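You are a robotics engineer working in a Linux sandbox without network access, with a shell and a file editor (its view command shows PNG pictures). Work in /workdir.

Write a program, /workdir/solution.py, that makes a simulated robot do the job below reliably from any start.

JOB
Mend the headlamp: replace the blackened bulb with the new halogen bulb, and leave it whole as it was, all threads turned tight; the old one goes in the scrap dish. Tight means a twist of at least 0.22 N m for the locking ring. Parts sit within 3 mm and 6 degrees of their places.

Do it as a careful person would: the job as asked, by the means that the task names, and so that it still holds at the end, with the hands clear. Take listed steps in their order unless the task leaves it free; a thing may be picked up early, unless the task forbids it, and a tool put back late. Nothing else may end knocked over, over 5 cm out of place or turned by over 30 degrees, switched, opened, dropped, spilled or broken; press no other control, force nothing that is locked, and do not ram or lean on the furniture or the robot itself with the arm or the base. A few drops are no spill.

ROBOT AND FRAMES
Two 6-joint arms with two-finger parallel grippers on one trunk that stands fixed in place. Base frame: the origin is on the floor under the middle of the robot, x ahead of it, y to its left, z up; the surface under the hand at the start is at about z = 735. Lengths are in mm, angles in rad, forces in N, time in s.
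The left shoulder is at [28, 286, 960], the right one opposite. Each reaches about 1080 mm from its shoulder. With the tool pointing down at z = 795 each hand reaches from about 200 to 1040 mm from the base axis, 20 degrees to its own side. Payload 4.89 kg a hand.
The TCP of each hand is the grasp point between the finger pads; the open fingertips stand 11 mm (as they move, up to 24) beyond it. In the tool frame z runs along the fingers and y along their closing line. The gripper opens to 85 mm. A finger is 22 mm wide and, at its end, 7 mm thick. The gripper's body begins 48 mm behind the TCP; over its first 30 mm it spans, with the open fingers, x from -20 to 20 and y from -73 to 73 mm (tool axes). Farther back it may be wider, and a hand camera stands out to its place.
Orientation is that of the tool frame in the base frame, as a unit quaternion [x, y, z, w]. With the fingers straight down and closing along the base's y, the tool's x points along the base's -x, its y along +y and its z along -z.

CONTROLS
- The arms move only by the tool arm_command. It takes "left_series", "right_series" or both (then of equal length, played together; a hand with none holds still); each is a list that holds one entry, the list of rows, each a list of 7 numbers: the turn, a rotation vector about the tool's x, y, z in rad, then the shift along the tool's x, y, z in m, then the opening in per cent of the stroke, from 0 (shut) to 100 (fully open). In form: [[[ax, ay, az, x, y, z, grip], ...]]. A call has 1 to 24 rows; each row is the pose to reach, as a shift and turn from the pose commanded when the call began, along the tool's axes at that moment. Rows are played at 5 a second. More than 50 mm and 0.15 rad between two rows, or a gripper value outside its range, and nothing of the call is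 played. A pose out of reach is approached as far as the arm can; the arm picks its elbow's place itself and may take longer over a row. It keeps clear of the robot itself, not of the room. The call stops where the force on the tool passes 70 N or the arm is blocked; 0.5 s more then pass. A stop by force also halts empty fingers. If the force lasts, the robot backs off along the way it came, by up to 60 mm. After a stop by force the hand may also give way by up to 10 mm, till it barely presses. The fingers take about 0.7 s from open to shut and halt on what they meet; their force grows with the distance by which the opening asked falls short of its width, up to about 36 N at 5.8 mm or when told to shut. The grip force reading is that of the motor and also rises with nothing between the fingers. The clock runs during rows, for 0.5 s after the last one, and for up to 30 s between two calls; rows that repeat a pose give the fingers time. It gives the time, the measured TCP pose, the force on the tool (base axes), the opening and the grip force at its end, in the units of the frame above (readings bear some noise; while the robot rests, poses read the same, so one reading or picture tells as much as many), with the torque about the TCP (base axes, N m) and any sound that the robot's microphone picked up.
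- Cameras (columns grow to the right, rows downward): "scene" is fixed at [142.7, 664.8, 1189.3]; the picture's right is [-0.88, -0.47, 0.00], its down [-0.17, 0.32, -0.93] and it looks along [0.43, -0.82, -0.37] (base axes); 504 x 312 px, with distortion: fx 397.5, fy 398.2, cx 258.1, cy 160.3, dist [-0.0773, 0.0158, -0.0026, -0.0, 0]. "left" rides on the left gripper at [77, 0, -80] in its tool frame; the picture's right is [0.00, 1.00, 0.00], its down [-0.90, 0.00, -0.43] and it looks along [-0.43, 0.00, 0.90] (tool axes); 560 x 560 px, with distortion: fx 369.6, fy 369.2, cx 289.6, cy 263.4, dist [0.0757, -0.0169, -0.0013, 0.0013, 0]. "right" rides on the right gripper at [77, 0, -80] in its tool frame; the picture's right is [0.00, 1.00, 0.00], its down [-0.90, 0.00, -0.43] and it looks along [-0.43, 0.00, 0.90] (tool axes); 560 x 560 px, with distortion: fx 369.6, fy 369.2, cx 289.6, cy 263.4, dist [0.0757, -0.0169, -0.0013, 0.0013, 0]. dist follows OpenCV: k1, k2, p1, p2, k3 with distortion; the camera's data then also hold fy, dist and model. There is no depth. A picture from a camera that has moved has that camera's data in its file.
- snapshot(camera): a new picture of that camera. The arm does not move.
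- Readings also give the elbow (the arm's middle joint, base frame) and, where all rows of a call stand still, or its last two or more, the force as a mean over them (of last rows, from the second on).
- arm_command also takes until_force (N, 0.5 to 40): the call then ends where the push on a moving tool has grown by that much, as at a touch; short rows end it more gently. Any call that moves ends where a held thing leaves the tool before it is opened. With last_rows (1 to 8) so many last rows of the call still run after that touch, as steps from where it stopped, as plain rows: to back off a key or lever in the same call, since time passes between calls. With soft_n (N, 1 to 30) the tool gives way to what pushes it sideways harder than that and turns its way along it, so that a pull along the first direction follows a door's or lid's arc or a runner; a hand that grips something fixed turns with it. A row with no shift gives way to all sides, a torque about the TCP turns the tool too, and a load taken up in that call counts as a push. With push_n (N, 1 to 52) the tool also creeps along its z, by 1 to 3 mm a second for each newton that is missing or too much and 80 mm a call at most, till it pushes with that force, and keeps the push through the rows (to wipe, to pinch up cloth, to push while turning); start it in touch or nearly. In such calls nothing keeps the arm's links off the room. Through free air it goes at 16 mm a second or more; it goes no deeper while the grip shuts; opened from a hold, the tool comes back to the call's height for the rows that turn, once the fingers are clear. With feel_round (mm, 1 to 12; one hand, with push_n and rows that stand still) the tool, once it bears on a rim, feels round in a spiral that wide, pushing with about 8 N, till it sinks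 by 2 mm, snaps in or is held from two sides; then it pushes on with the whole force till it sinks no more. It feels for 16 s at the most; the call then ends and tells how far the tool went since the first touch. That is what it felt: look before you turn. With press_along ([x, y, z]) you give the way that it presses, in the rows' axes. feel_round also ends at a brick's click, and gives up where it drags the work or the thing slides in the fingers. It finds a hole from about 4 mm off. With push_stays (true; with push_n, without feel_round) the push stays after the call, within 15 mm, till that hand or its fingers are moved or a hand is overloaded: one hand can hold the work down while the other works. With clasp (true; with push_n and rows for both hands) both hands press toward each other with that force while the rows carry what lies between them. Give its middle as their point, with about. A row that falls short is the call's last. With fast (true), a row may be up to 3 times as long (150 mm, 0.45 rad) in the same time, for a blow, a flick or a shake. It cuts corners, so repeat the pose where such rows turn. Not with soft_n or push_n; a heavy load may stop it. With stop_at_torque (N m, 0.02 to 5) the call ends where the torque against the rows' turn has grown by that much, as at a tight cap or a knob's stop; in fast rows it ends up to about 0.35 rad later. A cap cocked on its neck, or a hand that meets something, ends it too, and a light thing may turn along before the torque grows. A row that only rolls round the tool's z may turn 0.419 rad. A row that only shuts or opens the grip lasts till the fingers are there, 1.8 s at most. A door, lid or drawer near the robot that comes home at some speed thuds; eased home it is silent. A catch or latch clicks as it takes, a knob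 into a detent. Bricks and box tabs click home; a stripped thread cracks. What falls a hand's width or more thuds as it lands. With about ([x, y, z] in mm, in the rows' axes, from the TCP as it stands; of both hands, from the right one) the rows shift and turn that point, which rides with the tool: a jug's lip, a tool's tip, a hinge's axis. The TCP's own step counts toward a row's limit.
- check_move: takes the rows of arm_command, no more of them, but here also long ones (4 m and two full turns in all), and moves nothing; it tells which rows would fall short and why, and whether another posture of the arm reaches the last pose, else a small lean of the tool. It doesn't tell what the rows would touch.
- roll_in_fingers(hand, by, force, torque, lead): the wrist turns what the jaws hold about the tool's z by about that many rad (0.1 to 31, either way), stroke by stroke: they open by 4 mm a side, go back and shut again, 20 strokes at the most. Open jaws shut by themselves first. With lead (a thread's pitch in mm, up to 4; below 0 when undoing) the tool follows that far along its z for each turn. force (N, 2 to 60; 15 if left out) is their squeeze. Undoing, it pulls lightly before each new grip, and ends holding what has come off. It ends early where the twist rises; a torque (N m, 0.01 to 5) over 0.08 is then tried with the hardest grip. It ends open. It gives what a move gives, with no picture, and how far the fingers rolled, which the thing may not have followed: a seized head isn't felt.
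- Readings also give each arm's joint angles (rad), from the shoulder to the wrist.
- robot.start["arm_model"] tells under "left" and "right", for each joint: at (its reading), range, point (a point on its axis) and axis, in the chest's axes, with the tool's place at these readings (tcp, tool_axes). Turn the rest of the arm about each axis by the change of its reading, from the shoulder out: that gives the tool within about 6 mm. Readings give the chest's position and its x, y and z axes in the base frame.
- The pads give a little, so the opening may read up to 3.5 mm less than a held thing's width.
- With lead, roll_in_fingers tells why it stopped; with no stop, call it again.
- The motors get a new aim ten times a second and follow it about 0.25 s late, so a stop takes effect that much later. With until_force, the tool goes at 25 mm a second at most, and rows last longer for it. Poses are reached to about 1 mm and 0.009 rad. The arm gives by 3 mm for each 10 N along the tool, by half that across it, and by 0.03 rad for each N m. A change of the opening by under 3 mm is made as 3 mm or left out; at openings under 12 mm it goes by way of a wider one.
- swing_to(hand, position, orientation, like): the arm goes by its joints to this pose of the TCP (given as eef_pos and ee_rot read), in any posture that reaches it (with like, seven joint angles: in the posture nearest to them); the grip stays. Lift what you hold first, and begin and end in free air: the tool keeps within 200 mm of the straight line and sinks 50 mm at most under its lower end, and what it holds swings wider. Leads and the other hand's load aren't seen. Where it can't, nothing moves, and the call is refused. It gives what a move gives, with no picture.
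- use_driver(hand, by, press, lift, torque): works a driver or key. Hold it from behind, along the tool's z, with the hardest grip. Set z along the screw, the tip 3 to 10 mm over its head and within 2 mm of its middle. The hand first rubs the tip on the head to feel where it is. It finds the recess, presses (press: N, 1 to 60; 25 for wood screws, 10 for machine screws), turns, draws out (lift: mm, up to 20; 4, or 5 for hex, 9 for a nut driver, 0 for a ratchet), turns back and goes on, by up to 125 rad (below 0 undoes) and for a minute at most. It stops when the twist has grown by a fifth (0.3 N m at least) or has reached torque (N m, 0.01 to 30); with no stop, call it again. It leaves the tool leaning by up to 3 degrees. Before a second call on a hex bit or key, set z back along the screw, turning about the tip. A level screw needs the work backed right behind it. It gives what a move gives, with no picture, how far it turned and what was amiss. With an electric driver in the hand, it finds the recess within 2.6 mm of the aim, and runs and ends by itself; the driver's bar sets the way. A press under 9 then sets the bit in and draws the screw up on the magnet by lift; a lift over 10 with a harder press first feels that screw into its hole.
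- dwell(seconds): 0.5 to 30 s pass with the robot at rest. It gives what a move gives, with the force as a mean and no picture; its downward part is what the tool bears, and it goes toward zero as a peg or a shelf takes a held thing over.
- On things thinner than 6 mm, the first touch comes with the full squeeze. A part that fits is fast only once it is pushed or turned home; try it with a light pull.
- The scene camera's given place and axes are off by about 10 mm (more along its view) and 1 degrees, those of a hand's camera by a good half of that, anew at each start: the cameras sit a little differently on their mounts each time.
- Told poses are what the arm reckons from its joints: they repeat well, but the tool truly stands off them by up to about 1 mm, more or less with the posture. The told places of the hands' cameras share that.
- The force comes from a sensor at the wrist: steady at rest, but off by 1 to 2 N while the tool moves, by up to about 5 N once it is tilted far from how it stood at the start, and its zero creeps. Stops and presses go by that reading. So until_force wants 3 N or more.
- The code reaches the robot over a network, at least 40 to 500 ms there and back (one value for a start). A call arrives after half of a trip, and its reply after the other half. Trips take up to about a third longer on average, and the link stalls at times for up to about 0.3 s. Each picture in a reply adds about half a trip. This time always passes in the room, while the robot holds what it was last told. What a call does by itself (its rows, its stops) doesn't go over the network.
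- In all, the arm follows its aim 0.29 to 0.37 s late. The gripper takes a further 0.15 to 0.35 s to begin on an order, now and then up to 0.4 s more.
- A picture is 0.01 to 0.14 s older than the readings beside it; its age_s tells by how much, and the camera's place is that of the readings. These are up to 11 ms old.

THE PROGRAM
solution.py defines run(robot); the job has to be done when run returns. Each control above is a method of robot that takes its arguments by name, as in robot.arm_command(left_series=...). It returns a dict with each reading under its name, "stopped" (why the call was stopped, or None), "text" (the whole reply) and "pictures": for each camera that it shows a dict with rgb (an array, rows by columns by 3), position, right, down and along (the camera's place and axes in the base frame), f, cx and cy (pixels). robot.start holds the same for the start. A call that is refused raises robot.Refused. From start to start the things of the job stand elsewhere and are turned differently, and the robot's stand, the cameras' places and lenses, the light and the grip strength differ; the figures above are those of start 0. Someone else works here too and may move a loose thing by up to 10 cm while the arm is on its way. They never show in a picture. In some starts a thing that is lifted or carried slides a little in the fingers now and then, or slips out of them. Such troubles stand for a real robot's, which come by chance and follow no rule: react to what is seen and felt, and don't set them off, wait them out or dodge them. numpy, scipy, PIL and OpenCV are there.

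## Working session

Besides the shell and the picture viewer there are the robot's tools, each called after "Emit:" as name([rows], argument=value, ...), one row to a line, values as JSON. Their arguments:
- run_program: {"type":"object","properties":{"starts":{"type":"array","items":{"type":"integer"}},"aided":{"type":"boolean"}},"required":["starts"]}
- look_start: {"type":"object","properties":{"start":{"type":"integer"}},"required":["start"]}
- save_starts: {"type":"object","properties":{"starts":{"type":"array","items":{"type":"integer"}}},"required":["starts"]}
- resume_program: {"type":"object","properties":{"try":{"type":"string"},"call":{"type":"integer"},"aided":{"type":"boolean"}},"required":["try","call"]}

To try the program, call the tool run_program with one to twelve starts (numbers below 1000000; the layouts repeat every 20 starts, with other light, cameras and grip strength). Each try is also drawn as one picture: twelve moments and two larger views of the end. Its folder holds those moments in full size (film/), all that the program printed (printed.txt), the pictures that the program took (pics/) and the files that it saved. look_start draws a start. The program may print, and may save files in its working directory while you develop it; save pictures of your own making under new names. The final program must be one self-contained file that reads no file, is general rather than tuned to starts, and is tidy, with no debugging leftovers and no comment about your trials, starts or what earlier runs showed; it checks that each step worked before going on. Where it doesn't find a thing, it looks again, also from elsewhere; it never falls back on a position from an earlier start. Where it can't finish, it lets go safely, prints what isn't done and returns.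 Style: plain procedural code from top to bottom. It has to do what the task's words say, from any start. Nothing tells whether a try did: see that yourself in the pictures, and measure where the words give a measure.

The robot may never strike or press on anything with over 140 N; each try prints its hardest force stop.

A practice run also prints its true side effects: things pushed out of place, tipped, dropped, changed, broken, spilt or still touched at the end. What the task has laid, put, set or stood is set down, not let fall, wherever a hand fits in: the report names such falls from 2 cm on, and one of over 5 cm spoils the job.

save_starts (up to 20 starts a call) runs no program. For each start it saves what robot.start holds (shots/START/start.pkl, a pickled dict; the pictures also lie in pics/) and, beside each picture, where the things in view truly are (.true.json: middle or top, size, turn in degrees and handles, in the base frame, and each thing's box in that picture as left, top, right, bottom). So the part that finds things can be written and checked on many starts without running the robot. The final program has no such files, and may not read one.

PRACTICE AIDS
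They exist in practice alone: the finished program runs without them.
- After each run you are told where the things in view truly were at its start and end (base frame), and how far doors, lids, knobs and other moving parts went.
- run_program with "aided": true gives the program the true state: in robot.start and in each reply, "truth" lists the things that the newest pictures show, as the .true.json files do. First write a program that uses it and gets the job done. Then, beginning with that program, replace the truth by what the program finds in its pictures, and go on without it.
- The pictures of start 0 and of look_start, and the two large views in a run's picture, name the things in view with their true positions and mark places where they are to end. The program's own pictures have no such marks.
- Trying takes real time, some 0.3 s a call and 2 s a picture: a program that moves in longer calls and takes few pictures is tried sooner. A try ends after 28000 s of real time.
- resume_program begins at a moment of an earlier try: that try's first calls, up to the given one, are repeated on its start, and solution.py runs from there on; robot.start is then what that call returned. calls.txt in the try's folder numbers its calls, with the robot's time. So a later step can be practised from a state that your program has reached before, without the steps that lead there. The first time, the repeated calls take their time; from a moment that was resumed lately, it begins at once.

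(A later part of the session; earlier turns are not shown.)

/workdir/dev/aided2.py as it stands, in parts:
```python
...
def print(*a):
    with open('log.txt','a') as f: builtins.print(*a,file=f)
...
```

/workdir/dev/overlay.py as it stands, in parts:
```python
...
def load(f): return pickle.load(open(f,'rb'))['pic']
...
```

Emit:
run_program(starts=[1,2,3,5,7,9,10,11], aided=true)

```text
start 1: the program ran to its end; ended at 434 s after 186 calls; force stops 0; side effects: none; picture: runs/015_start1/film.png
truly, at the start (base frame, mm): headlamp unit middle [565.0, 15.0, 777.0], turned -90.0 degrees; halogen bulb middle [639.0, -236.0, 785.0], turned -87.0 degrees; rubber dust cap middle [565.0, 15.0, 835.0], turned -90.0 degrees; scrap dish top [665.0, 292.0, 739.0], turned -71.0 degrees; scrap dish middle [665.0, 292.0, 748.0], turned -71.0 degrees; bulb block middle [639.0, -237.0, 764.0], turned -87.0 degrees; teal work t-shirt middle [854.0, 446.0, 778.0], its own corners (two of the hem, then the upper outer ends) [[729.0, 445.0, 744.0], [877.0, 459.0, 742.0], [763.0, 332.0, 737.0], [772.0, 507.0, 736.0]], the middle of its top edge [991.0, 415.0, 742.0], 14% lying open
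truly, at the end (base frame, mm): headlamp unit middle [565.0, 15.0, 777.0], turned -90.0 degrees; locking ring middle [565.0, 15.0, 823.0], turned -93.0 degrees; rubber dust cap middle [565.0, 15.0, 835.0], turned -93.0 degrees; blackened bulb middle [669.0, 284.0, 755.0], turned 61.0 degrees; scrap dish top [665.0, 292.0, 739.0], turned -71.0 degrees; bulb block middle [639.0, -237.0, 764.0], turned -87.0 degrees; headlamp leaflet middle [876.0, -24.0, 868.0], turned -87.0 degrees; scrap dish middle [665.0, 292.0, 748.0], turned -71.0 degrees

start 2: the program ran to its end; ended at 410 s after 195 calls; force stops 0; side effects: none; picture: runs/015_start2/film.png
truly, at the start (base frame, mm): headlamp unit middle [515.0, 15.0, 777.0], turned -90.0 degrees; halogen bulb middle [545.0, -187.0, 785.0], turned -72.0 degrees; rubber dust cap middle [515.0, 15.0, 835.0], turned -90.0 degrees; scrap dish top [582.0, 280.0, 739.0], turned -90.0 degrees; bulb block middle [544.0, -188.0, 764.0], turned -72.0 degrees; scrap dish middle [582.0, 280.0, 748.0], turned -90.0 degrees; teal work t-shirt middle [803.0, 446.0, 778.0], its own corners (two of the hem, then the upper outer ends) [[679.0, 446.0, 744.0], [827.0, 459.0, 742.0], [713.0, 332.0, 737.0], [722.0, 507.0, 736.0]], the middle of its top edge [941.0, 415.0, 742.0], 14% lying open; headlamp leaflet middle [827.0, 16.0, 868.0], turned -98.0 degrees
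truly, at the end (base frame, mm): headlamp unit middle [515.0, 15.0, 777.0], turned -90.0 degrees; pressure collar middle [515.0, 14.0, 826.0], turned -91.0 degrees; locking ring middle [515.0, 15.0, 823.0], turned -101.0 degrees; rubber dust cap middle [515.0, 15.0, 835.0], turned -90.0 degrees; blackened bulb middle [587.0, 269.0, 755.0], turned 49.0 degrees; scrap dish top [582.0, 280.0, 739.0], turned -90.0 degrees; bulb block middle [545.0, -188.0, 764.0], turned -72.0 degrees; headlamp leaflet middle [827.0, 16.0, 868.0], turned -98.0 degrees; scrap dish middle [582.0, 280.0, 748.0], turned -90.0 degrees

start 3: the program ran to its end; ended at 258 s after 129 calls; force stops 0; side effects: none; picture: runs/015_start3/film.png
truly, at the start (base frame, mm): headlamp unit middle [415.0, -85.0, 777.0], turned -90.0 degrees; halogen bulb middle [414.0, -277.0, 785.0], turned -126.0 degrees; rubber dust cap middle [415.0, -85.0, 835.0], turned -90.0 degrees; scrap dish top [529.0, 183.0, 739.0], turned -77.0 degrees; headlamp leaflet middle [717.0, -164.0, 868.0], turned -94.0 degrees; scrap dish middle [529.0, 183.0, 748.0], turned -77.0 degrees; bulb block middle [413.0, -277.0, 764.0], turned -126.0 degrees; teal work t-shirt middle [703.0, 346.0, 778.0], its own corners (two of the hem, then the upper outer ends) [[579.0, 346.0, 744.0], [727.0, 359.0, 742.0], [613.0, 232.0, 737.0], [622.0, 407.0, 736.0]], the middle of its top edge [841.0, 315.0, 742.0], 14% lying open
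truly, at the end (base frame, mm):

start 5: the program ran to its end; ended at 281 s after 147 calls; force stops 0; side effects: none; picture: runs/015_start5/film.png
truly, at the start (base frame, mm): headlamp unit middle [515.0, -35.0, 777.0], turned -90.0 degrees; halogen bulb middle [514.0, -275.0, 785.0], turned -97.0 degrees; rubber dust cap middle [515.0, -35.0, 835.0], turned -90.0 degrees; scrap dish top [588.0, 247.0, 739.0], turned -87.0 degrees; bulb block middle [513.0, -276.0, 764.0], turned -97.0 degrees; scrap dish middle [588.0, 247.0, 748.0], turned -87.0 degrees; headlamp leaflet middle [806.0, -58.0, 868.0], turned -95.0 degrees
truly, at the end (base frame, mm):

start 7: the program ran to its end; ended at 284 s after 130 calls; force stops 0; side effects: none; picture: runs/015_start7/film.png
truly, at the start (base frame, mm): headlamp unit middle [515.0, 15.0, 777.0], turned -90.0 degrees; halogen bulb middle [527.0, -168.0, 785.0], turned -62.0 degrees; rubber dust cap middle [515.0, 15.0, 835.0], turned -90.0 degrees; scrap dish top [614.0, 299.0, 739.0], turned -84.0 degrees; scrap dish middle [614.0, 299.0, 748.0], turned -84.0 degrees; headlamp leaflet middle [786.0, -99.0, 868.0], turned -83.0 degrees; bulb block middle [527.0, -169.0, 764.0], turned -62.0 degrees
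truly, at the end (base frame, mm):

start 9: the program ran to its end; ended at 283 s after 139 calls; force stops 0; side effects: none; picture: runs/015_start9/film.png
truly, at the start (base frame, mm): headlamp unit middle [465.0, 15.0, 777.0], turned -90.0 degrees; halogen bulb middle [501.0, -250.0, 785.0], turned -59.0 degrees; rubber dust cap middle [465.0, 15.0, 835.0], turned -90.0 degrees; scrap dish top [550.0, 281.0, 739.0], turned -88.0 degrees; scrap dish middle [550.0, 281.0, 748.0], turned -88.0 degrees; teal work t-shirt middle [753.0, 446.0, 778.0], its own corners (two of the hem, then the upper outer ends) [[629.0, 446.0, 744.0], [777.0, 459.0, 742.0], [663.0, 332.0, 737.0], [672.0, 507.0, 736.0]], the middle of its top edge [891.0, 415.0, 742.0], 14% lying open; headlamp leaflet middle [768.0, 19.0, 868.0], turned -77.0 degrees; bulb block middle [501.0, -251.0, 764.0], turned -59.0 degrees
truly, at the end (base frame, mm):

start 10: the program ran to its end; ended at 259 s after 132 calls; force stops 0; side effects: none; picture: runs/015_start10/film.png
truly, at the start (base frame, mm): headlamp unit middle [515.0, 15.0, 777.0], turned -90.0 degrees; halogen bulb middle [588.0, -173.0, 785.0], turned -59.0 degrees; rubber dust cap middle [515.0, 15.0, 835.0], turned -90.0 degrees; scrap dish top [591.0, 306.0, 739.0], turned -96.0 degrees; bulb block middle [588.0, -174.0, 764.0], turned -59.0 degrees; scrap dish middle [591.0, 306.0, 748.0], turned -96.0 degrees
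truly, at the end (base frame, mm):

start 11: the program ran to its end; ended at 253 s after 130 calls; force stops 0; side effects: none; picture: runs/015_start11/film.png
truly, at the start (base frame, mm): headlamp unit middle [415.0, -35.0, 777.0], turned -90.0 degrees; halogen bulb middle [414.0, -226.0, 785.0], turned -110.0 degrees; rubber dust cap middle [415.0, -35.0, 835.0], turned -90.0 degrees; scrap dish top [495.0, 232.0, 739.0], turned -97.0 degrees; headlamp leaflet middle [703.0, -79.0, 868.0], turned -94.0 degrees; scrap dish middle [495.0, 232.0, 748.0], turned -97.0 degrees; bulb block middle [413.0, -226.0, 764.0], turned -110.0 degrees; teal work t-shirt middle [704.0, 396.0, 778.0], its own corners (two of the hem, then the upper outer ends) [[579.0, 395.0, 744.0], [727.0, 409.0, 742.0], [613.0, 282.0, 737.0], [622.0, 457.0, 736.0]], the middle of its top edge [841.0, 365.0, 742.0], 14% lying open
truly, at the end (base frame, mm):
```

```bash
cd /workdir; for s in 3 5 7 9 10 11; do echo == $s; tail -3 runs/015_start$s/log.txt | cut -c1-170; done; echo; for s in 1 2 3 5 7 9 10 11; do echo "== $s" $(grep -E "^hold" runs/015_start$s/log.txt | cut -c1-12) "| pull" $(grep -E "^pull" runs/015_start$s/log.txt | awk '{print $6}' | tr -d ']') "| loosen" $(grep -E "^loosen" runs/015_start$s/log.txt | awk '{print $3}'); done; grep -v -E "^(pull|loosen)" runs/015_start1/log.txt | cut -c1-165 | tail -32
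```

```text
== 3
carry halogen bulb t 249.3 tcp [414.5, -84.8, 916.2] open 23.1 | ([415.0, -84.0, 874.0], -90.0, 180) |  
put halogen bulb t 252.1 tcp [415.0, -84.7, 845.9] open 23.1 | ([415.0, -84.0, 874.0], -90.0, 180) | stopped in row 5 (right hand): the force on the tool changed 
NOT SEEN pressure collar
== 5
carry pressure collar t 272.2 tcp [514.4, -35.5, 898.8] open 32.3 | ([515.0, -35.0, 879.0], -90.0, 0) |  
put pressure collar t 275.0 tcp [514.7, -35.5, 846.3] open 32.3 | ([515.0, -35.0, 879.0], -90.0, 0) | stopped in row 5 (right hand): the force on the tool changed 
NOT SEEN locking ring
== 7
carry halogen bulb t 273.9 tcp [511.6, 16.8, 915.4] open 23.2 | ([514.0, 17.0, 873.0], -90.0, 180) |  
put halogen bulb t 276.9 tcp [512.4, 15.6, 853.0] open 23.2 | ([514.0, 17.0, 873.0], -90.0, 180) | stopped in row 3 (right hand): the force on the tool changed 
NOT SEEN pressure collar
== 9
carry halogen bulb t 273.6 tcp [464.7, 15.8, 915.4] open 23.2 | ([466.0, 16.0, 874.0], -90.0, 180) |  
put halogen bulb t 276.7 tcp [464.6, 15.3, 845.1] open 23.2 | ([466.0, 16.0, 874.0], -90.0, 180) | stopped in row 5 (right hand): the force on the tool changed 
NOT SEEN pressure collar
== 10
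carry halogen bulb t 251.1 tcp [512.9, 15.1, 915.2] open 23.2 | ([516.0, 16.0, 874.0], -90.0, 179) |  
put halogen bulb t 253.5 tcp [512.7, 14.7, 852.4] open 23.2 | ([516.0, 16.0, 874.0], -90.0, 179) | stopped in row 3 (right hand): the force on the tool changed 
NOT SEEN pressure collar
== 11
carry halogen bulb t 245.1 tcp [415.0, -34.6, 915.7] open 23.0 | ([415.0, -33.0, 874.0], -90.0, 180) |  
put halogen bulb t 247.4 tcp [415.9, -34.2, 852.4] open 23.0 | ([415.0, -33.0, 874.0], -90.0, 180) | stopped in row 3 (right hand): the force on the tool changed 
NOT SEEN pressure collar

== 1 hold dz 0.31 | pull -6.4 -0.7 | loosen -0.11 -0.13 -0.13 -0.1 -0.07
== 2 hold dz 0.51 | pull -0.7 -1.0 -1.1 -0.7 -0.7 -0.5 -1.1 -0.9 -0.9 -0.5 -0.8 | loosen -0.06 -0.12 -0.1 0.01 -0.11
== 3 hold dz 0.71 | pull -1.2 | loosen -0.19 -0.13 -0.13 -0.12 -0.1
== 5 hold dz 0.51 | pull -7.1 -0.1 | loosen -0.14 -0.06 -0.1 -0.09 -0.05
== 7 hold dz 0.41 | pull -6.8 -0.3 | loosen -0.11 -0.01 -0.03 -0.05 -0.02
== 9 hold dz 0.31 | pull -0.8 -0.7 -1.0 -0.7 -1.0 -1.0 -0.5 -0.9 -0.8 -0.8 -0.6 | loosen -0.07 -0.01 -0.05 -0.02 -0.08
== 10 hold dz 0.51 | pull -6.8 -10.9 -15.0 -0.8 | loosen -0.15 -0.07 -0.11 -0.11 -0.09
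== 11 hold dz 0.41 | pull -8.0 -1.4 | loosen -0.13 -0.07 -0.04 -0.06 -0.09
carry blackened bulb t 231.4 tcp [564.4, 15.7, 915.1] open 23.6 | ([567.0, 16.0, 877.0], -90.0, 180) |  
carry blackened bulb t 233.8 tcp [594.3, 292.5, 915.5] open 23.6 | ([597.0, 293.0, 877.0], -90.0, 180) |  
carry blackened bulb t 238.1 tcp [594.2, 292.2, 915.2] open 23.6 | ([594.0, 295.0, 877.0], -9.0, 179) |  
carry blackened bulb t 241.4 tcp [633.5, 307.7, 870.1] open 23.6 | ([659.0, 294.0, 844.0], 64.0, 128) |  
lay blackened bulb t 245.1 tcp [633.8, 307.4, 789.6] open 23.6 | ([659.0, 294.0, 844.0], 64.0, 128) | stopped in row 8 (left hand): the force on the tool changed  
laid blackened bulb t 248.5 tcp [613.3, 307.5, 889.9] open 41.2 | ([669.0, 284.0, 755.0], 61.0, 108) |  
MOVED halogen bulb [480, np.float64(-205.0)] [ 639. -236.  785.] 180
grip halogen bulb t 263.9 tcp [636.2, -235.8, 828.0] open 23.2 | ([639.0, -235.0, 785.0], -87.0, 180) |  
carry halogen bulb t 265.5 tcp [636.1, -235.9, 916.5] open 23.2 | ([639.0, -235.0, 874.0], -87.0, 180) |  
carry halogen bulb t 268.0 tcp [562.3, 15.9, 915.9] open 23.2 | ([565.0, 16.0, 873.0], -90.0, 180) |  
put halogen bulb t 271.3 tcp [563.0, 15.7, 846.1] open 23.2 | ([565.0, 16.0, 873.0], -90.0, 180) | stopped in row 5 (right hand): the force on the tool changed 
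grip pressure collar t 284.9 tcp [480.9, 157.5, 765.7] open 32.4 | ([480.0, 157.0, 745.0], -90.0, 0) |  
carry pressure collar t 286.7 tcp [480.4, 157.0, 899.4] open 32.4 | ([480.0, 157.0, 878.0], -90.0, 0) |  
carry pressure collar t 288.8 tcp [565.4, 14.8, 898.8] open 32.4 | ([564.0, 15.0, 878.0], -90.0, 0) |  
put pressure collar t 291.9 tcp [565.6, 15.2, 847.4] open 32.4 | ([564.0, 15.0, 878.0], -90.0, 0) | stopped in row 5 (right hand): the force on the tool changed 
grip locking ring t 306.3 tcp [573.5, 156.5, 777.1] open 44.8 | ([574.0, 156.0, 751.0], 96.0, 0) |  
carry locking ring t 308.2 tcp [573.7, 156.5, 905.6] open 44.8 | ([574.0, 156.0, 880.0], 96.0, 0) |  
carry locking ring t 310.0 tcp [564.4, 14.4, 905.8] open 44.8 | ([565.0, 15.0, 880.0], 96.0, 0) |  
on locking ring t 313.4 tcp [564.4, 14.8, 854.0] open 44.8 | ([565.0, 15.0, 880.0], 96.0, 0) | stopped in row 7 (right hand): the force on the tool changed 
feel locking ring t 318.9 tcp [564.2, 14.8, 853.8] open 44.4 | ([565.0, 15.0, 880.0], 96.0, 0) | stopped in row 5 (right hand): it sank and bears again, or i 
tight locking ring t 378.5 tcp [564.8, 15.1, 850.5] open 66.4 | ([565.0, 15.0, 824.0], 15.0, 0) |  
13.998 6
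tight locking ring t 405.5 tcp [565.2, 15.0, 850.3] open 66.0 | ([565.0, 15.0, 823.0], -93.0, 0) | the twist at the wrist rose to the torque asked for 
1.501 3
grip rubber dust cap t 418.4 tcp [449.3, -120.0, 813.1] open 19.6 | ([450.0, -120.0, 769.0], -90.0, 0) |  
carry rubber dust cap t 420.1 tcp [449.6, -119.9, 931.1] open 19.6 | ([450.0, -120.0, 888.0], -93.0, 0) |  
carry rubber dust cap t 422.2 tcp [564.3, 14.9, 930.4] open 19.6 | ([565.0, 15.0, 887.0], -93.0, 0) |  
on rubber dust cap t 425.5 tcp [564.7, 15.0, 879.0] open 19.6 | ([565.0, 15.0, 887.0], -93.0, 0) | stopped in row 6 (right hand): the force on the tool changed 
push15 rubber dust cap t 427.7 tcp [565.2, 15.1, 878.7] open 19.6 | ([565.0, 15.0, 887.0], -93.0, 0) |  
push30 rubber dust cap t 430.0 tcp [564.5, 14.8, 877.8] open 19.6 | ([565.0, 15.0, 887.0], -93.0, 0) |  snap
   > heard: snap
end rubber dust cap t 434.0 tcp [565.6, 15.4, 916.6] open 85.2 | ([565.0, 15.0, 835.0], -93.0, 0) |  
```

```bash
cd /workdir; python3 - <<'E'
import pickle,glob,cv2,numpy as np
ims=[]
for s in (3,5,7,9,10,11):
    f=sorted(glob.glob(f'runs/015_start{s}/0*.pkl'))[-1]; d=pickle.load(open(f,'rb'))
    print(s,f.split('/')[-1],d['tool'][0],[(t['name'].split()[-1],t['centre']) for t in d['truth'] if t['name'].split()[-1] in('ring','collar','bulb')])
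    ims.append(cv2.resize(d['pic']['rgb'][::-1,::-1,::-1],(400,400),interpolation=cv2.INTER_AREA))
cv2.imwrite('tmp/m.png',np.vstack([np.hstack(ims[:3]),np.hstack(ims[3:])]))
E
```

```text
3 036_far_collar.pkl [328.8  56.2 959.9] []
5 041_far_ring.pkl [524.7 107.1 960. ] []
7 036_far_collar.pkl [429.9 157.8 959.1] []
9 036_far_collar.pkl [379.9 156.6 959.8] []
10 036_far_collar.pkl [429.5 157.5 958.6] []
11 036_far_collar.pkl [329.1 106.6 959.3] []
```

View /workdir/tmp/m.png

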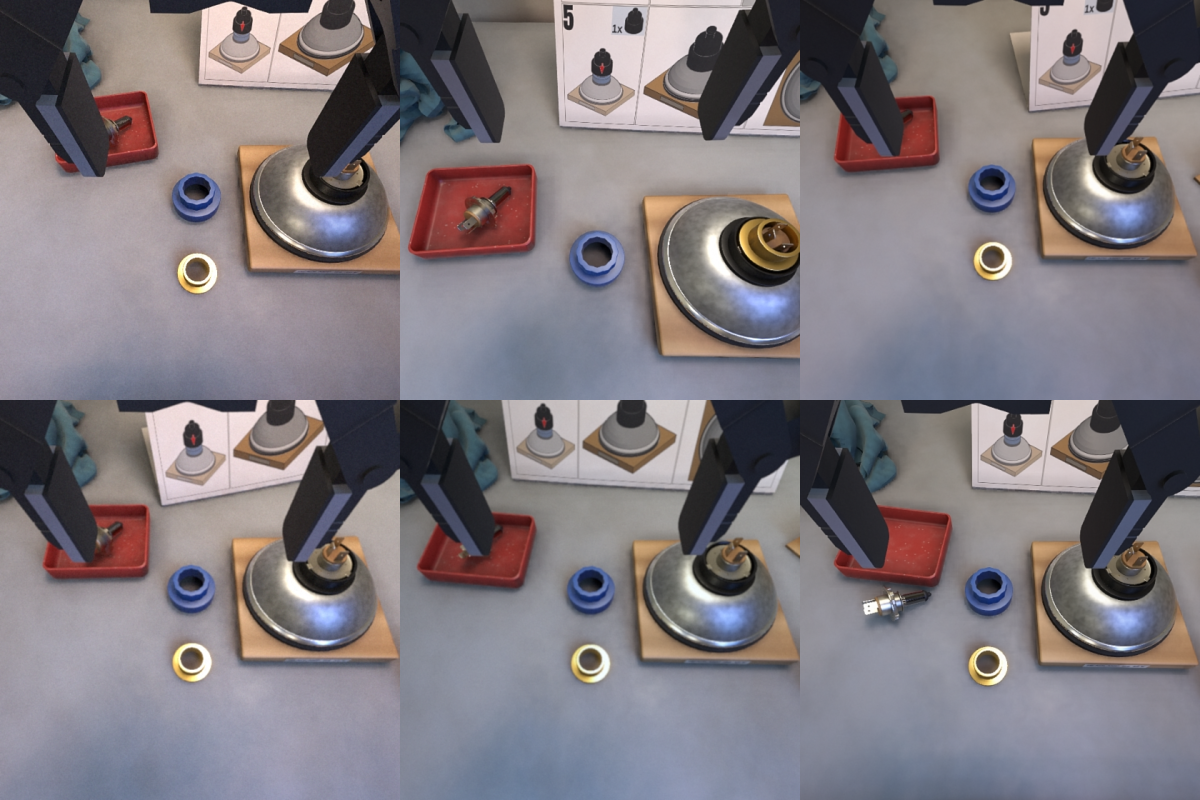

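```bash
cd /workdir; cat dev/lib0.py; cat dev/aided2.py | sed -n '1,400p'
```

```text
import numpy as np, cv2, pickle
from scipy.spatial.transform import Rotation as Rot
DOWN = np.diag([-1.0, 1.0, -1.0])
S = {}
def Rz(a): return Rot.from_rotvec([0,0,a]).as_matrix()
def Ry(a): return Rot.from_rotvec([0,a,0]).as_matrix()
def Rx(a): return Rot.from_rotvec([a,0,0]).as_matrix()
def init(robot):
    S['robot']=robot; S['last']=robot.start; S['n']=0
    for h in ('left','right'):
        S[h]=dict(p=np.array(robot.start[h+'_eef_pos'],float),R=Rot.from_quat(robot.start[h+'_ee_rot']).as_matrix(),g=min(100,robot.start[h+'_opening']/0.85))
def meas(h):
    r=S['last']; return np.array(r[h+'_eef_pos'],float),Rot.from_quat(r[h+'_ee_rot']).as_matrix()
def brief(h,tag=''):
    r=S['last']; p,R=meas(h)
    print(tag,'t',r['t'],'pos',p,'yaw',round(np.degrees(np.arctan2(-R[1,0],-R[0,0])),2),'F',r[h+'_wrist_force'],'T',r[h+'_ft_torque'],'open',r[h+'_opening'],'gf',r[h+'_gripper_force'],'stop',r['stopped'], 'pics',list(r.get('pictures',{})), {k:v for k,v in r.items() if 'sound' in k})
def sync(h):
    S[h]['p'],S[h]['R']=meas(h)
def go(h,p=None,R=None,g=None,step=40,rstep=0.14,hold=0,**kw):
    s=S[h]
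    p=s['p'] if p is None else np.array(p,float); R=s['R'] if R is None else R; g=s['g'] if g is None else g
    while True:
        d=s['R'].T@(p-s['p']); w=Rot.from_matrix(s['R'].T@R).as_rotvec()
        n=max(1,int(np.ceil(max(np.linalg.norm(d)/step,np.linalg.norm(w)/rstep))))
        m=min(n,24-hold)
        rows=[[*(w*i/n),*(d*i/n/1000),g] for i in range(1,m+1)]
        if m==n: rows+= [rows[-1]]*hold
        rows=[[float(x) for x in r] for r in rows]
        r=S['robot'].arm_command(**{h+'_series':[rows]},**kw); S['last']=r
        s['p']=s['p']+s['R']@d*m/n; s['R']=s['R']@Rot.from_rotvec(w*m/n).as_matrix(); s['g']=g
        if r['stopped']: sync(h); return r
        if m==n: return r
def snap(cam,name):
    r=S['robot'].snapshot(camera=cam)
    pic=r['pictures'][cam]
    pickle.dump(dict(pic=pic,truth=r.get('truth'),r={k:v for k,v in r.items() if k not in('pictures',)}),open(name+'.pkl','wb'))
    cv2.imwrite(name+'.png',pic['rgb'][:,:,::-1])
    return pic
def truth(name,r=None):
    for t in (r or S['robot'].start)['truth']:
        if t['name']==name and 'centre' in t: return t
def cam_in_tool(h):
    r=S['robot'].start; pic=r['pictures'][h]
    p=np.array(r[h+'_eef_pos']);R=Rot.from_quat(r[h+'_ee_rot']).as_matrix()
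    return R.T@(pic['position']-p), R.T@np.array([pic['right'],pic['down'],pic['along']]).T
def aim(h,target,dist,R):
    c,A=cam_in_tool(h)
    return np.array(target,float)-dist*(R@A[:,2])-R@c
def tip(w): return 11+np.sqrt(57.05**2-(w/2-5)**2)-43
def views(h,pt,name,lst,zs=960):
    for k,(yaw,tilt,d) in enumerate(lst):
        R=Rz(np.radians(yaw))@Ry(np.radians(tilt))@DOWN
        p=aim(h,pt,d,R)
        go(h,[p[0],p[1],max(zs,p[2])],R)
        go(h,p,R)
        snap(h,f'{name}{k}')
        if k==0: print([t for t in S['robot'].snapshot(camera=h).get('truth',[])])
        go(h,[p[0],p[1],max(zs,p[2])],R)
def tr(h,names):
    r=S['robot'].snapshot(camera=h)
    for t in r.get('truth',[]):
        if any(n in t['name'] for n in names) and 'centre' in t: print('   TRUTH',t['name'],t['centre'],t.get('yaw'),t.get('tilt'),t.get('foot_top_z'))
def extra(r=None):
    r=r or S['last']
    for l in r['text'].split('\n'):
        if not l.startswith(('t:','left_','right_','chest')): print('   >',l)
def cam_in_tool(h):
    if 'cit'+h not in S:
        r=S['robot'].snapshot(camera=h); pic=r['pictures'][h]
        p,R=meas(h)
        S['cit'+h]=R.T@(pic['position']-p), R.T@np.array([pic['right'],pic['down'],pic['along']]).T
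        print({k:v for k,v in r.items() if k not in ('pictures','truth')})
    return S['cit'+h]
def settle(h,p=None,R=None,tol=0.3,n=3):
    p=S[h]['p'].copy() if p is None else np.array(p,float); R=S[h]['R'].copy() if R is None else R
    go(h,p,R)
    for i in range(n):
        mp,mR=meas(h)
        e=np.linalg.norm(mp-p); a=np.linalg.norm(Rot.from_matrix(mR.T@R).as_rotvec())
        print('      settle',i,np.round(mp-p,2),round(a,4))
        if e<tol and a<0.004: break
        sync(h); go(h,p,R)
import numpy as np, cv2, pickle
from scipy.spatial.transform import Rotation as Rot
DOWN = np.diag([-1.0, 1.0, -1.0])
S = {}
def Rz(a): return Rot.from_rotvec([0,0,a]).as_matrix()
def Ry(a): return Rot.from_rotvec([0,a,0]).as_matrix()
def Rx(a): return Rot.from_rotvec([a,0,0]).as_matrix()
def init(robot):
    S['robot']=robot; S['last']=robot.start; S['n']=0
    for h in ('left','right'):
        S[h]=dict(p=np.array(robot.start[h+'_eef_pos'],float),R=Rot.from_quat(robot.start[h+'_ee_rot']).as_matrix(),g=min(100,robot.start[h+'_opening']/0.85))
def meas(h):
    r=S['last']; return np.array(r[h+'_eef_pos'],float),Rot.from_quat(r[h+'_ee_rot']).as_matrix()
def brief(h,tag=''):
    r=S['last']; p,R=meas(h)
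    print(tag,'t',r['t'],'pos',p,'yaw',round(np.degrees(np.arctan2(-R[1,0],-R[0,0])),2),'F',r[h+'_wrist_force'],'T',r[h+'_ft_torque'],'open',r[h+'_opening'],'gf',r[h+'_gripper_force'],'stop',r['stopped'], 'pics',list(r.get('pictures',{})), {k:v for k,v in r.items() if 'sound' in k})
def sync(h):
    S[h]['p'],S[h]['R']=meas(h)
def go(h,p=None,R=None,g=None,step=40,rstep=0.14,hold=0,**kw):
    s=S[h]
    p=s['p'] if p is None else np.array(p,float); R=s['R'] if R is None else R; g=s['g'] if g is None else g
    while True:
        d=s['R'].T@(p-s['p']); w=Rot.from_matrix(s['R'].T@R).as_rotvec()
        n=max(1,int(np.ceil(max(np.linalg.norm(d)/step,np.linalg.norm(w)/rstep))))
        m=min(n,24-hold)
        rows=[[*(w*i/n),*(d*i/n/1000),g] for i in range(1,m+1)]
        if m==n: rows+= [rows[-1]]*hold
        rows=[[float(x) for x in r] for r in rows]
        r=S['robot'].arm_command(**{h+'_series':[rows]},**kw); S['last']=r
        s['p']=s['p']+s['R']@d*m/n; s['R']=s['R']@Rot.from_rotvec(w*m/n).as_matrix(); s['g']=g
        if r['stopped']: sync(h); return r
        if m==n: return r
def snap(cam,name):
    r=S['robot'].snapshot(camera=cam)
    pic=r['pictures'][cam]
    pickle.dump(dict(pic=pic,truth=r.get('truth'),r={k:v for k,v in r.items() if k not in('pictures',)}),open(name+'.pkl','wb'))
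    cv2.imwrite(name+'.png',pic['rgb'][:,:,::-1])
    return pic
def truth(name,r=None):
    for t in (r or S['robot'].start)['truth']:
        if t['name']==name and 'centre' in t: return t
def cam_in_tool(h):
    r=S['robot'].start; pic=r['pictures'][h]
    p=np.array(r[h+'_eef_pos']);R=Rot.from_quat(r[h+'_ee_rot']).as_matrix()
    return R.T@(pic['position']-p), R.T@np.array([pic['right'],pic['down'],pic['along']]).T
def aim(h,target,dist,R):
    c,A=cam_in_tool(h)
    return np.array(target,float)-dist*(R@A[:,2])-R@c
def tip(w): return 11+np.sqrt(57.05**2-(w/2-5)**2)-43
def views(h,pt,name,lst,zs=960):
    for k,(yaw,tilt,d) in enumerate(lst):
        R=Rz(np.radians(yaw))@Ry(np.radians(tilt))@DOWN
        p=aim(h,pt,d,R)
        go(h,[p[0],p[1],max(zs,p[2])],R)
        go(h,p,R)
        snap(h,f'{name}{k}')
        if k==0: print([t for t in S['robot'].snapshot(camera=h).get('truth',[])])
        go(h,[p[0],p[1],max(zs,p[2])],R)
def tr(h,names):
    r=S['robot'].snapshot(camera=h)
    for t in r.get('truth',[]):
        if any(n in t['name'] for n in names) and 'centre' in t: print('   TRUTH',t['name'],t['centre'],t.get('yaw'),t.get('tilt'),t.get('foot_top_z'))
def extra(r=None):
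    r=r or S['last']
    for l in r['text'].split('\n'):
        if not l.startswith(('t:','left_','right_','chest')): print('   >',l)
def cam_in_tool(h):
    if 'cit'+h not in S:
        r=S['robot'].snapshot(camera=h); pic=r['pictures'][h]
        p,R=meas(h)
        S['cit'+h]=R.T@(pic['position']-p), R.T@np.array([pic['right'],pic['down'],pic['along']]).T
        print({k:v for k,v in r.items() if k not in ('pictures','truth')})
    return S['cit'+h]
def settle(h,p=None,R=None,tol=0.3,n=3):
    p=S[h]['p'].copy() if p is None else np.array(p,float); R=S[h]['R'].copy() if R is None else R
    go(h,p,R)
    for i in range(n):
        mp,mR=meas(h)
        e=np.linalg.norm(mp-p); a=np.linalg.norm(Rot.from_matrix(mR.T@R).as_rotvec())
        print('      settle',i,np.round(mp-p,2),round(a,4))
        if e<tol and a<0.004: break
        sync(h); go(h,p,R)
N=[0]
import builtins
def print(*a):
    with open('log.txt','a') as f: builtins.print(*a,file=f)
def hold(L):
    u=np.array([-1,1,0])/2**.5
    R=Rz(np.radians(-45))@Ry(np.radians(-28))@DOWN
    tcp=np.array([L[0],L[1],755])+u*105-R@[11,0,24.6]
    go('left',tcp+u*60+[0,0,150],R,g=0)
    go('left',tcp+[0,0,12]); go('left',tcp-[0,0,8],until_force=5,step=4); print('hold dz',S['last']['left_eef_pos'][2]-tcp[2])
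    go('left',hold=6,push_n=25,push_stays=True,press_along=list(R.T@[0,0,-1.]))
def unhold():
    sync('left'); go('left',S['left']['p']+[-20,20,80]); go('left',[400,400,1100],DOWN,g=100)
def shot(h,name):
    r=S['robot'].snapshot(camera=h); pic=r['pictures'][h]
    N[0]+=1
    pickle.dump(dict(pic=pic,truth=r.get('truth'),hand=h,tool=meas(h),opening=S['last'][h+'_opening']),open(f'{N[0]:03d}_{name}.pkl','wb'))
    S['T']={t['name']:t for t in r['truth'] if 'centre' in t}
    S.setdefault('all',{}).update(S['T'])
    return S['T']
def say(tag,h,name):
    t=S['T'].get(name); r=S['last']
    print(tag,name,'t',r['t'],'tcp',r[h+'_eef_pos'],'open',r[h+'_opening'],'|',t and (t['centre'],t['yaw'],t['tilt']),'|',(r['stopped'] or '')[:60],r.get('heard',''))
def look(h,name,pt,R=DOWN):
    go(h,[pt[0],pt[1],max(960,S[h]['p'][2])],R,g=100)
    T=shot(h,'far_'+name.split()[-1])
    if name not in T: print('NOT SEEN',name); raise SystemExit
    c=np.array(T[name]['centre']); 
    if np.linalg.norm(c[:2]-np.array(pt[:2]))>4: print('MOVED',name,pt,c,T[name]['tilt'])
    return c
def take(h,name,c,z,g,R=DOWN):
    for k in range(3):
        go(h,[c[0],c[1],z+55],R,g=100)
        T=shot(h,'near_'+name.split()[-1]); c2=np.array(T[name]['centre'])
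        if np.linalg.norm(c2[:2]-c[:2])<4: break
        print('MOVED late',name,c,c2); c=c2
    go(h,[c[0],c[1],z+20],R,g=g)
    go(h,[c[0],c[1],z],until_force=6)
    go(h,g=0,hold=2); shot(h,'grip_'+name.split()[-1]); say('grip',h,name)
def carry(h,name,pts,R=None):
    for i,p in enumerate(pts):
        r=go(h,p,R if i>0 else None); 
        if r['stopped'] or i in(0,len(pts)-1) or r[h+'_opening']<10:
            shot(h,'held_'+name.split()[-1]); say('carry',h,name); extra2()
        if r['stopped'] or r[h+'_opening']<10:
            print(S['robot'].dwell(seconds=2).get('heard'))
            go(h,S[h]['p']+[0,0,120],g=100); shot(h,'lost'); say('LOST',h,name); builtins.print('LOST',name); raise SystemExit
def extra2():
    for l in S['last']['text'].split('\n'):
        if l.startswith('heard'): print('   >',l)
def put(h,name,z,g):
    p=S[h]['p']
    go(h,[p[0],p[1],z+8]); go(h,[p[0],p[1],z-6],until_force=4,step=3); say('put',h,name); extra2()
    go(h,g=g,hold=2)
    go(h,[p[0],p[1],z+70])
def job(robot):
    init(robot); h='right'
    go('left',[430,430,1150])
    go(h,[430,-100,1170],DOWN)
    T=shot(h,'survey')
    L=np.array(T['headlamp unit']['centre']); x,y=L[:2]
    for k,(yaw,dx,dy,z) in enumerate([(0,0,0,980),(90,0,0,915),(150,0,0,915),(-90,0,0,915),(0,20,0,915)]):
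        if yaw==-90: go(h,R=Rz(0.3)@DOWN)
        go(h,[x+dx,y+dy,z],Rz(np.radians(yaw))@DOWN); shot(h,'cal')
    P={'rubber dust cap':L+[-115,-135,0],'locking ring':L+[10,142,0],'pressure collar':L+[-85,142,0]}
    n='rubber dust cap'; take(h,n,L,879,50); hold(L)
    for dz in range(3,24,2):
        r=go(h,[x,y,879+dz],hold=1); print('pull',dz,r[h+'_eef_pos'][2],r[h+'_wrist_force'],r.get('heard'))
        if r.get('heard'): break
    unhold(); carry(h,n,[[x,y,935],[*P[n][:2],935]]); put(h,n,813,60)
    go(h,[*P[n][:2],930])
    n='locking ring'; go(h,[x,y,930]); take(h,n,L,849,80)
    for k in range(1,6):
        r=go(h,R=Rz(0.02*k)@DOWN,hold=1); print('loosen',k,r[h+'_ft_torque'][2],r.get('heard'))
    for k in range(3):
        r=robot.roll_in_fingers(hand=h,by=-12,force=40,lead=-2); S['last']=r; sync(h); say('undo',h,n); print(r['fingers rolled'],r['strokes'],np.round(Rot.from_matrix(DOWN.T@S[h]['R']).as_rotvec(),3),r['right_joint angles'][6])
        if r[h+'_opening']<50: break
    S[h]['g']=0
    if r[h+'_opening']>50: raise SystemExit
    p=S[h]['p']; go(h,p+[0,0,30]); 
    go(h,p+[0,0,40],Rz(r['right_joint angles'][6]*0.6)@S[h]['R'])
    carry(h,n,[[x,y,900],[*P[n][:2],900]],DOWN); put(h,n,777,85)
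    go(h,[*P[n][:2],910])
    n='pressure collar'; go(h,[x,y,910]); take(h,n,L,847,60); carry(h,n,[[x,y,885],[*P[n][:2],885]]); put(h,n,765,70)
    go(h,[*P[n][:2],950]); go(h,[430,-330,1050],g=100)
    h='left'; n='blackened bulb'
    go(h,[450,200,1100]); T=shot(h,'survey'); D=np.array(T['scrap dish']['centre'])
    for k,(yaw,dx,dy,z) in enumerate([(0,0,0,980),(70,0,0,915),(-90,0,0,915),(0,20,0,915)]):
        go(h,[x+dx,y+dy,z],Rz(np.radians(yaw))@DOWN); shot(h,'cal')
    take(h,n,L,845,50); carry(h,n,[[x,y,915],[D[0]-70,D[1],915]]); D=np.array(S['all']['scrap dish']['centre'])
    a=np.arctan2(D[1]-420,D[0]-60)-0.25
    go(h,R=Rz(np.radians(80))@DOWN)
    R=Rz(np.pi+a)@Ry(np.radians(52))@DOWN
    tipp=np.array([D[0]+30*np.cos(a),D[1]+30*np.sin(a),739.])
    carry(h,n,[S[h]['p'],tipp+[0,0,80]-R[:,2]*82],R)
    go(h,tipp+[0,0,15]-R[:,2]*82,R)
    go(h,tipp+[0,0,-8]-R[:,2]*82,R,until_force=3,step=3); say('lay',h,n)
    go(h,g=48,hold=3); extra2(); go(h,S[h]['p']+[-20,0,100]); shot(h,'laid'); say('laid',h,n)
    go(h,[450,300,1000],Rz(np.radians(80))@DOWN); go(h,[430,430,1100],DOWN)
    h='right'; n='halogen bulb'
    c=look(h,n,[480,y-220]); R=Rz(np.radians(S['T'][n]['yaw']+90))@DOWN
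    take(h,n,c-[0.5,0.5,0],827,50,R); p=S[h]['p']; carry(h,n,[[p[0],p[1],915],[x,y,915]],DOWN); put(h,n,845,50)
    for n,z0,z1,g in [('pressure collar',765.5,847,65),('locking ring',777,854,85),('rubber dust cap',813,879,55)]:
        go(h,S[h]['p']*[1,1,0]+[0,0,960]); c=look(h,n,P[n]); take(h,n,c,z0,g); p=S[h]['p']
        carry(h,n,[[p[0],p[1],z1+52],[x,y,z1+52]])
        if n=='pressure collar': put(h,n,z1,g)
        elif n=='locking ring':
            go(h,[x,y,868]); go(h,[x,y,848],until_force=4,step=3); say('on',h,n)
            go(h,hold=4,push_n=8,feel_round=3); say('feel',h,n); sync(h)
            for k in range(3):
                r=robot.roll_in_fingers(hand=h,by=14,force=30,lead=2,torque=0.35); S['last']=r; sync(h); shot(h,'tight'); say('tight',h,n); print(r['fingers rolled'],r['strokes'])
                if r['stopped']: break
            S[h]['g']=80; go(h,S[h]['p']+[0,0,60])
            go(h,R=Rz(r['right_joint angles'][6]*0.6)@S[h]['R'])
        else:
            go(h,[x,y,890]); go(h,[x,y,872],until_force=4,step=3); say('on',h,n); extra2()
            for f in (15,30,45):
                r=go(h,hold=6,push_n=f); say(f'push{f}',h,n); extra2(); sync(h)
                if 'snap' in r['text']: break
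            go(h,g=55,hold=2); go(h,[x,y,930],g=100); shot(h,'end'); say('end',h,n)
def run(robot):
    try: job(robot)
    except SystemExit: pass
```

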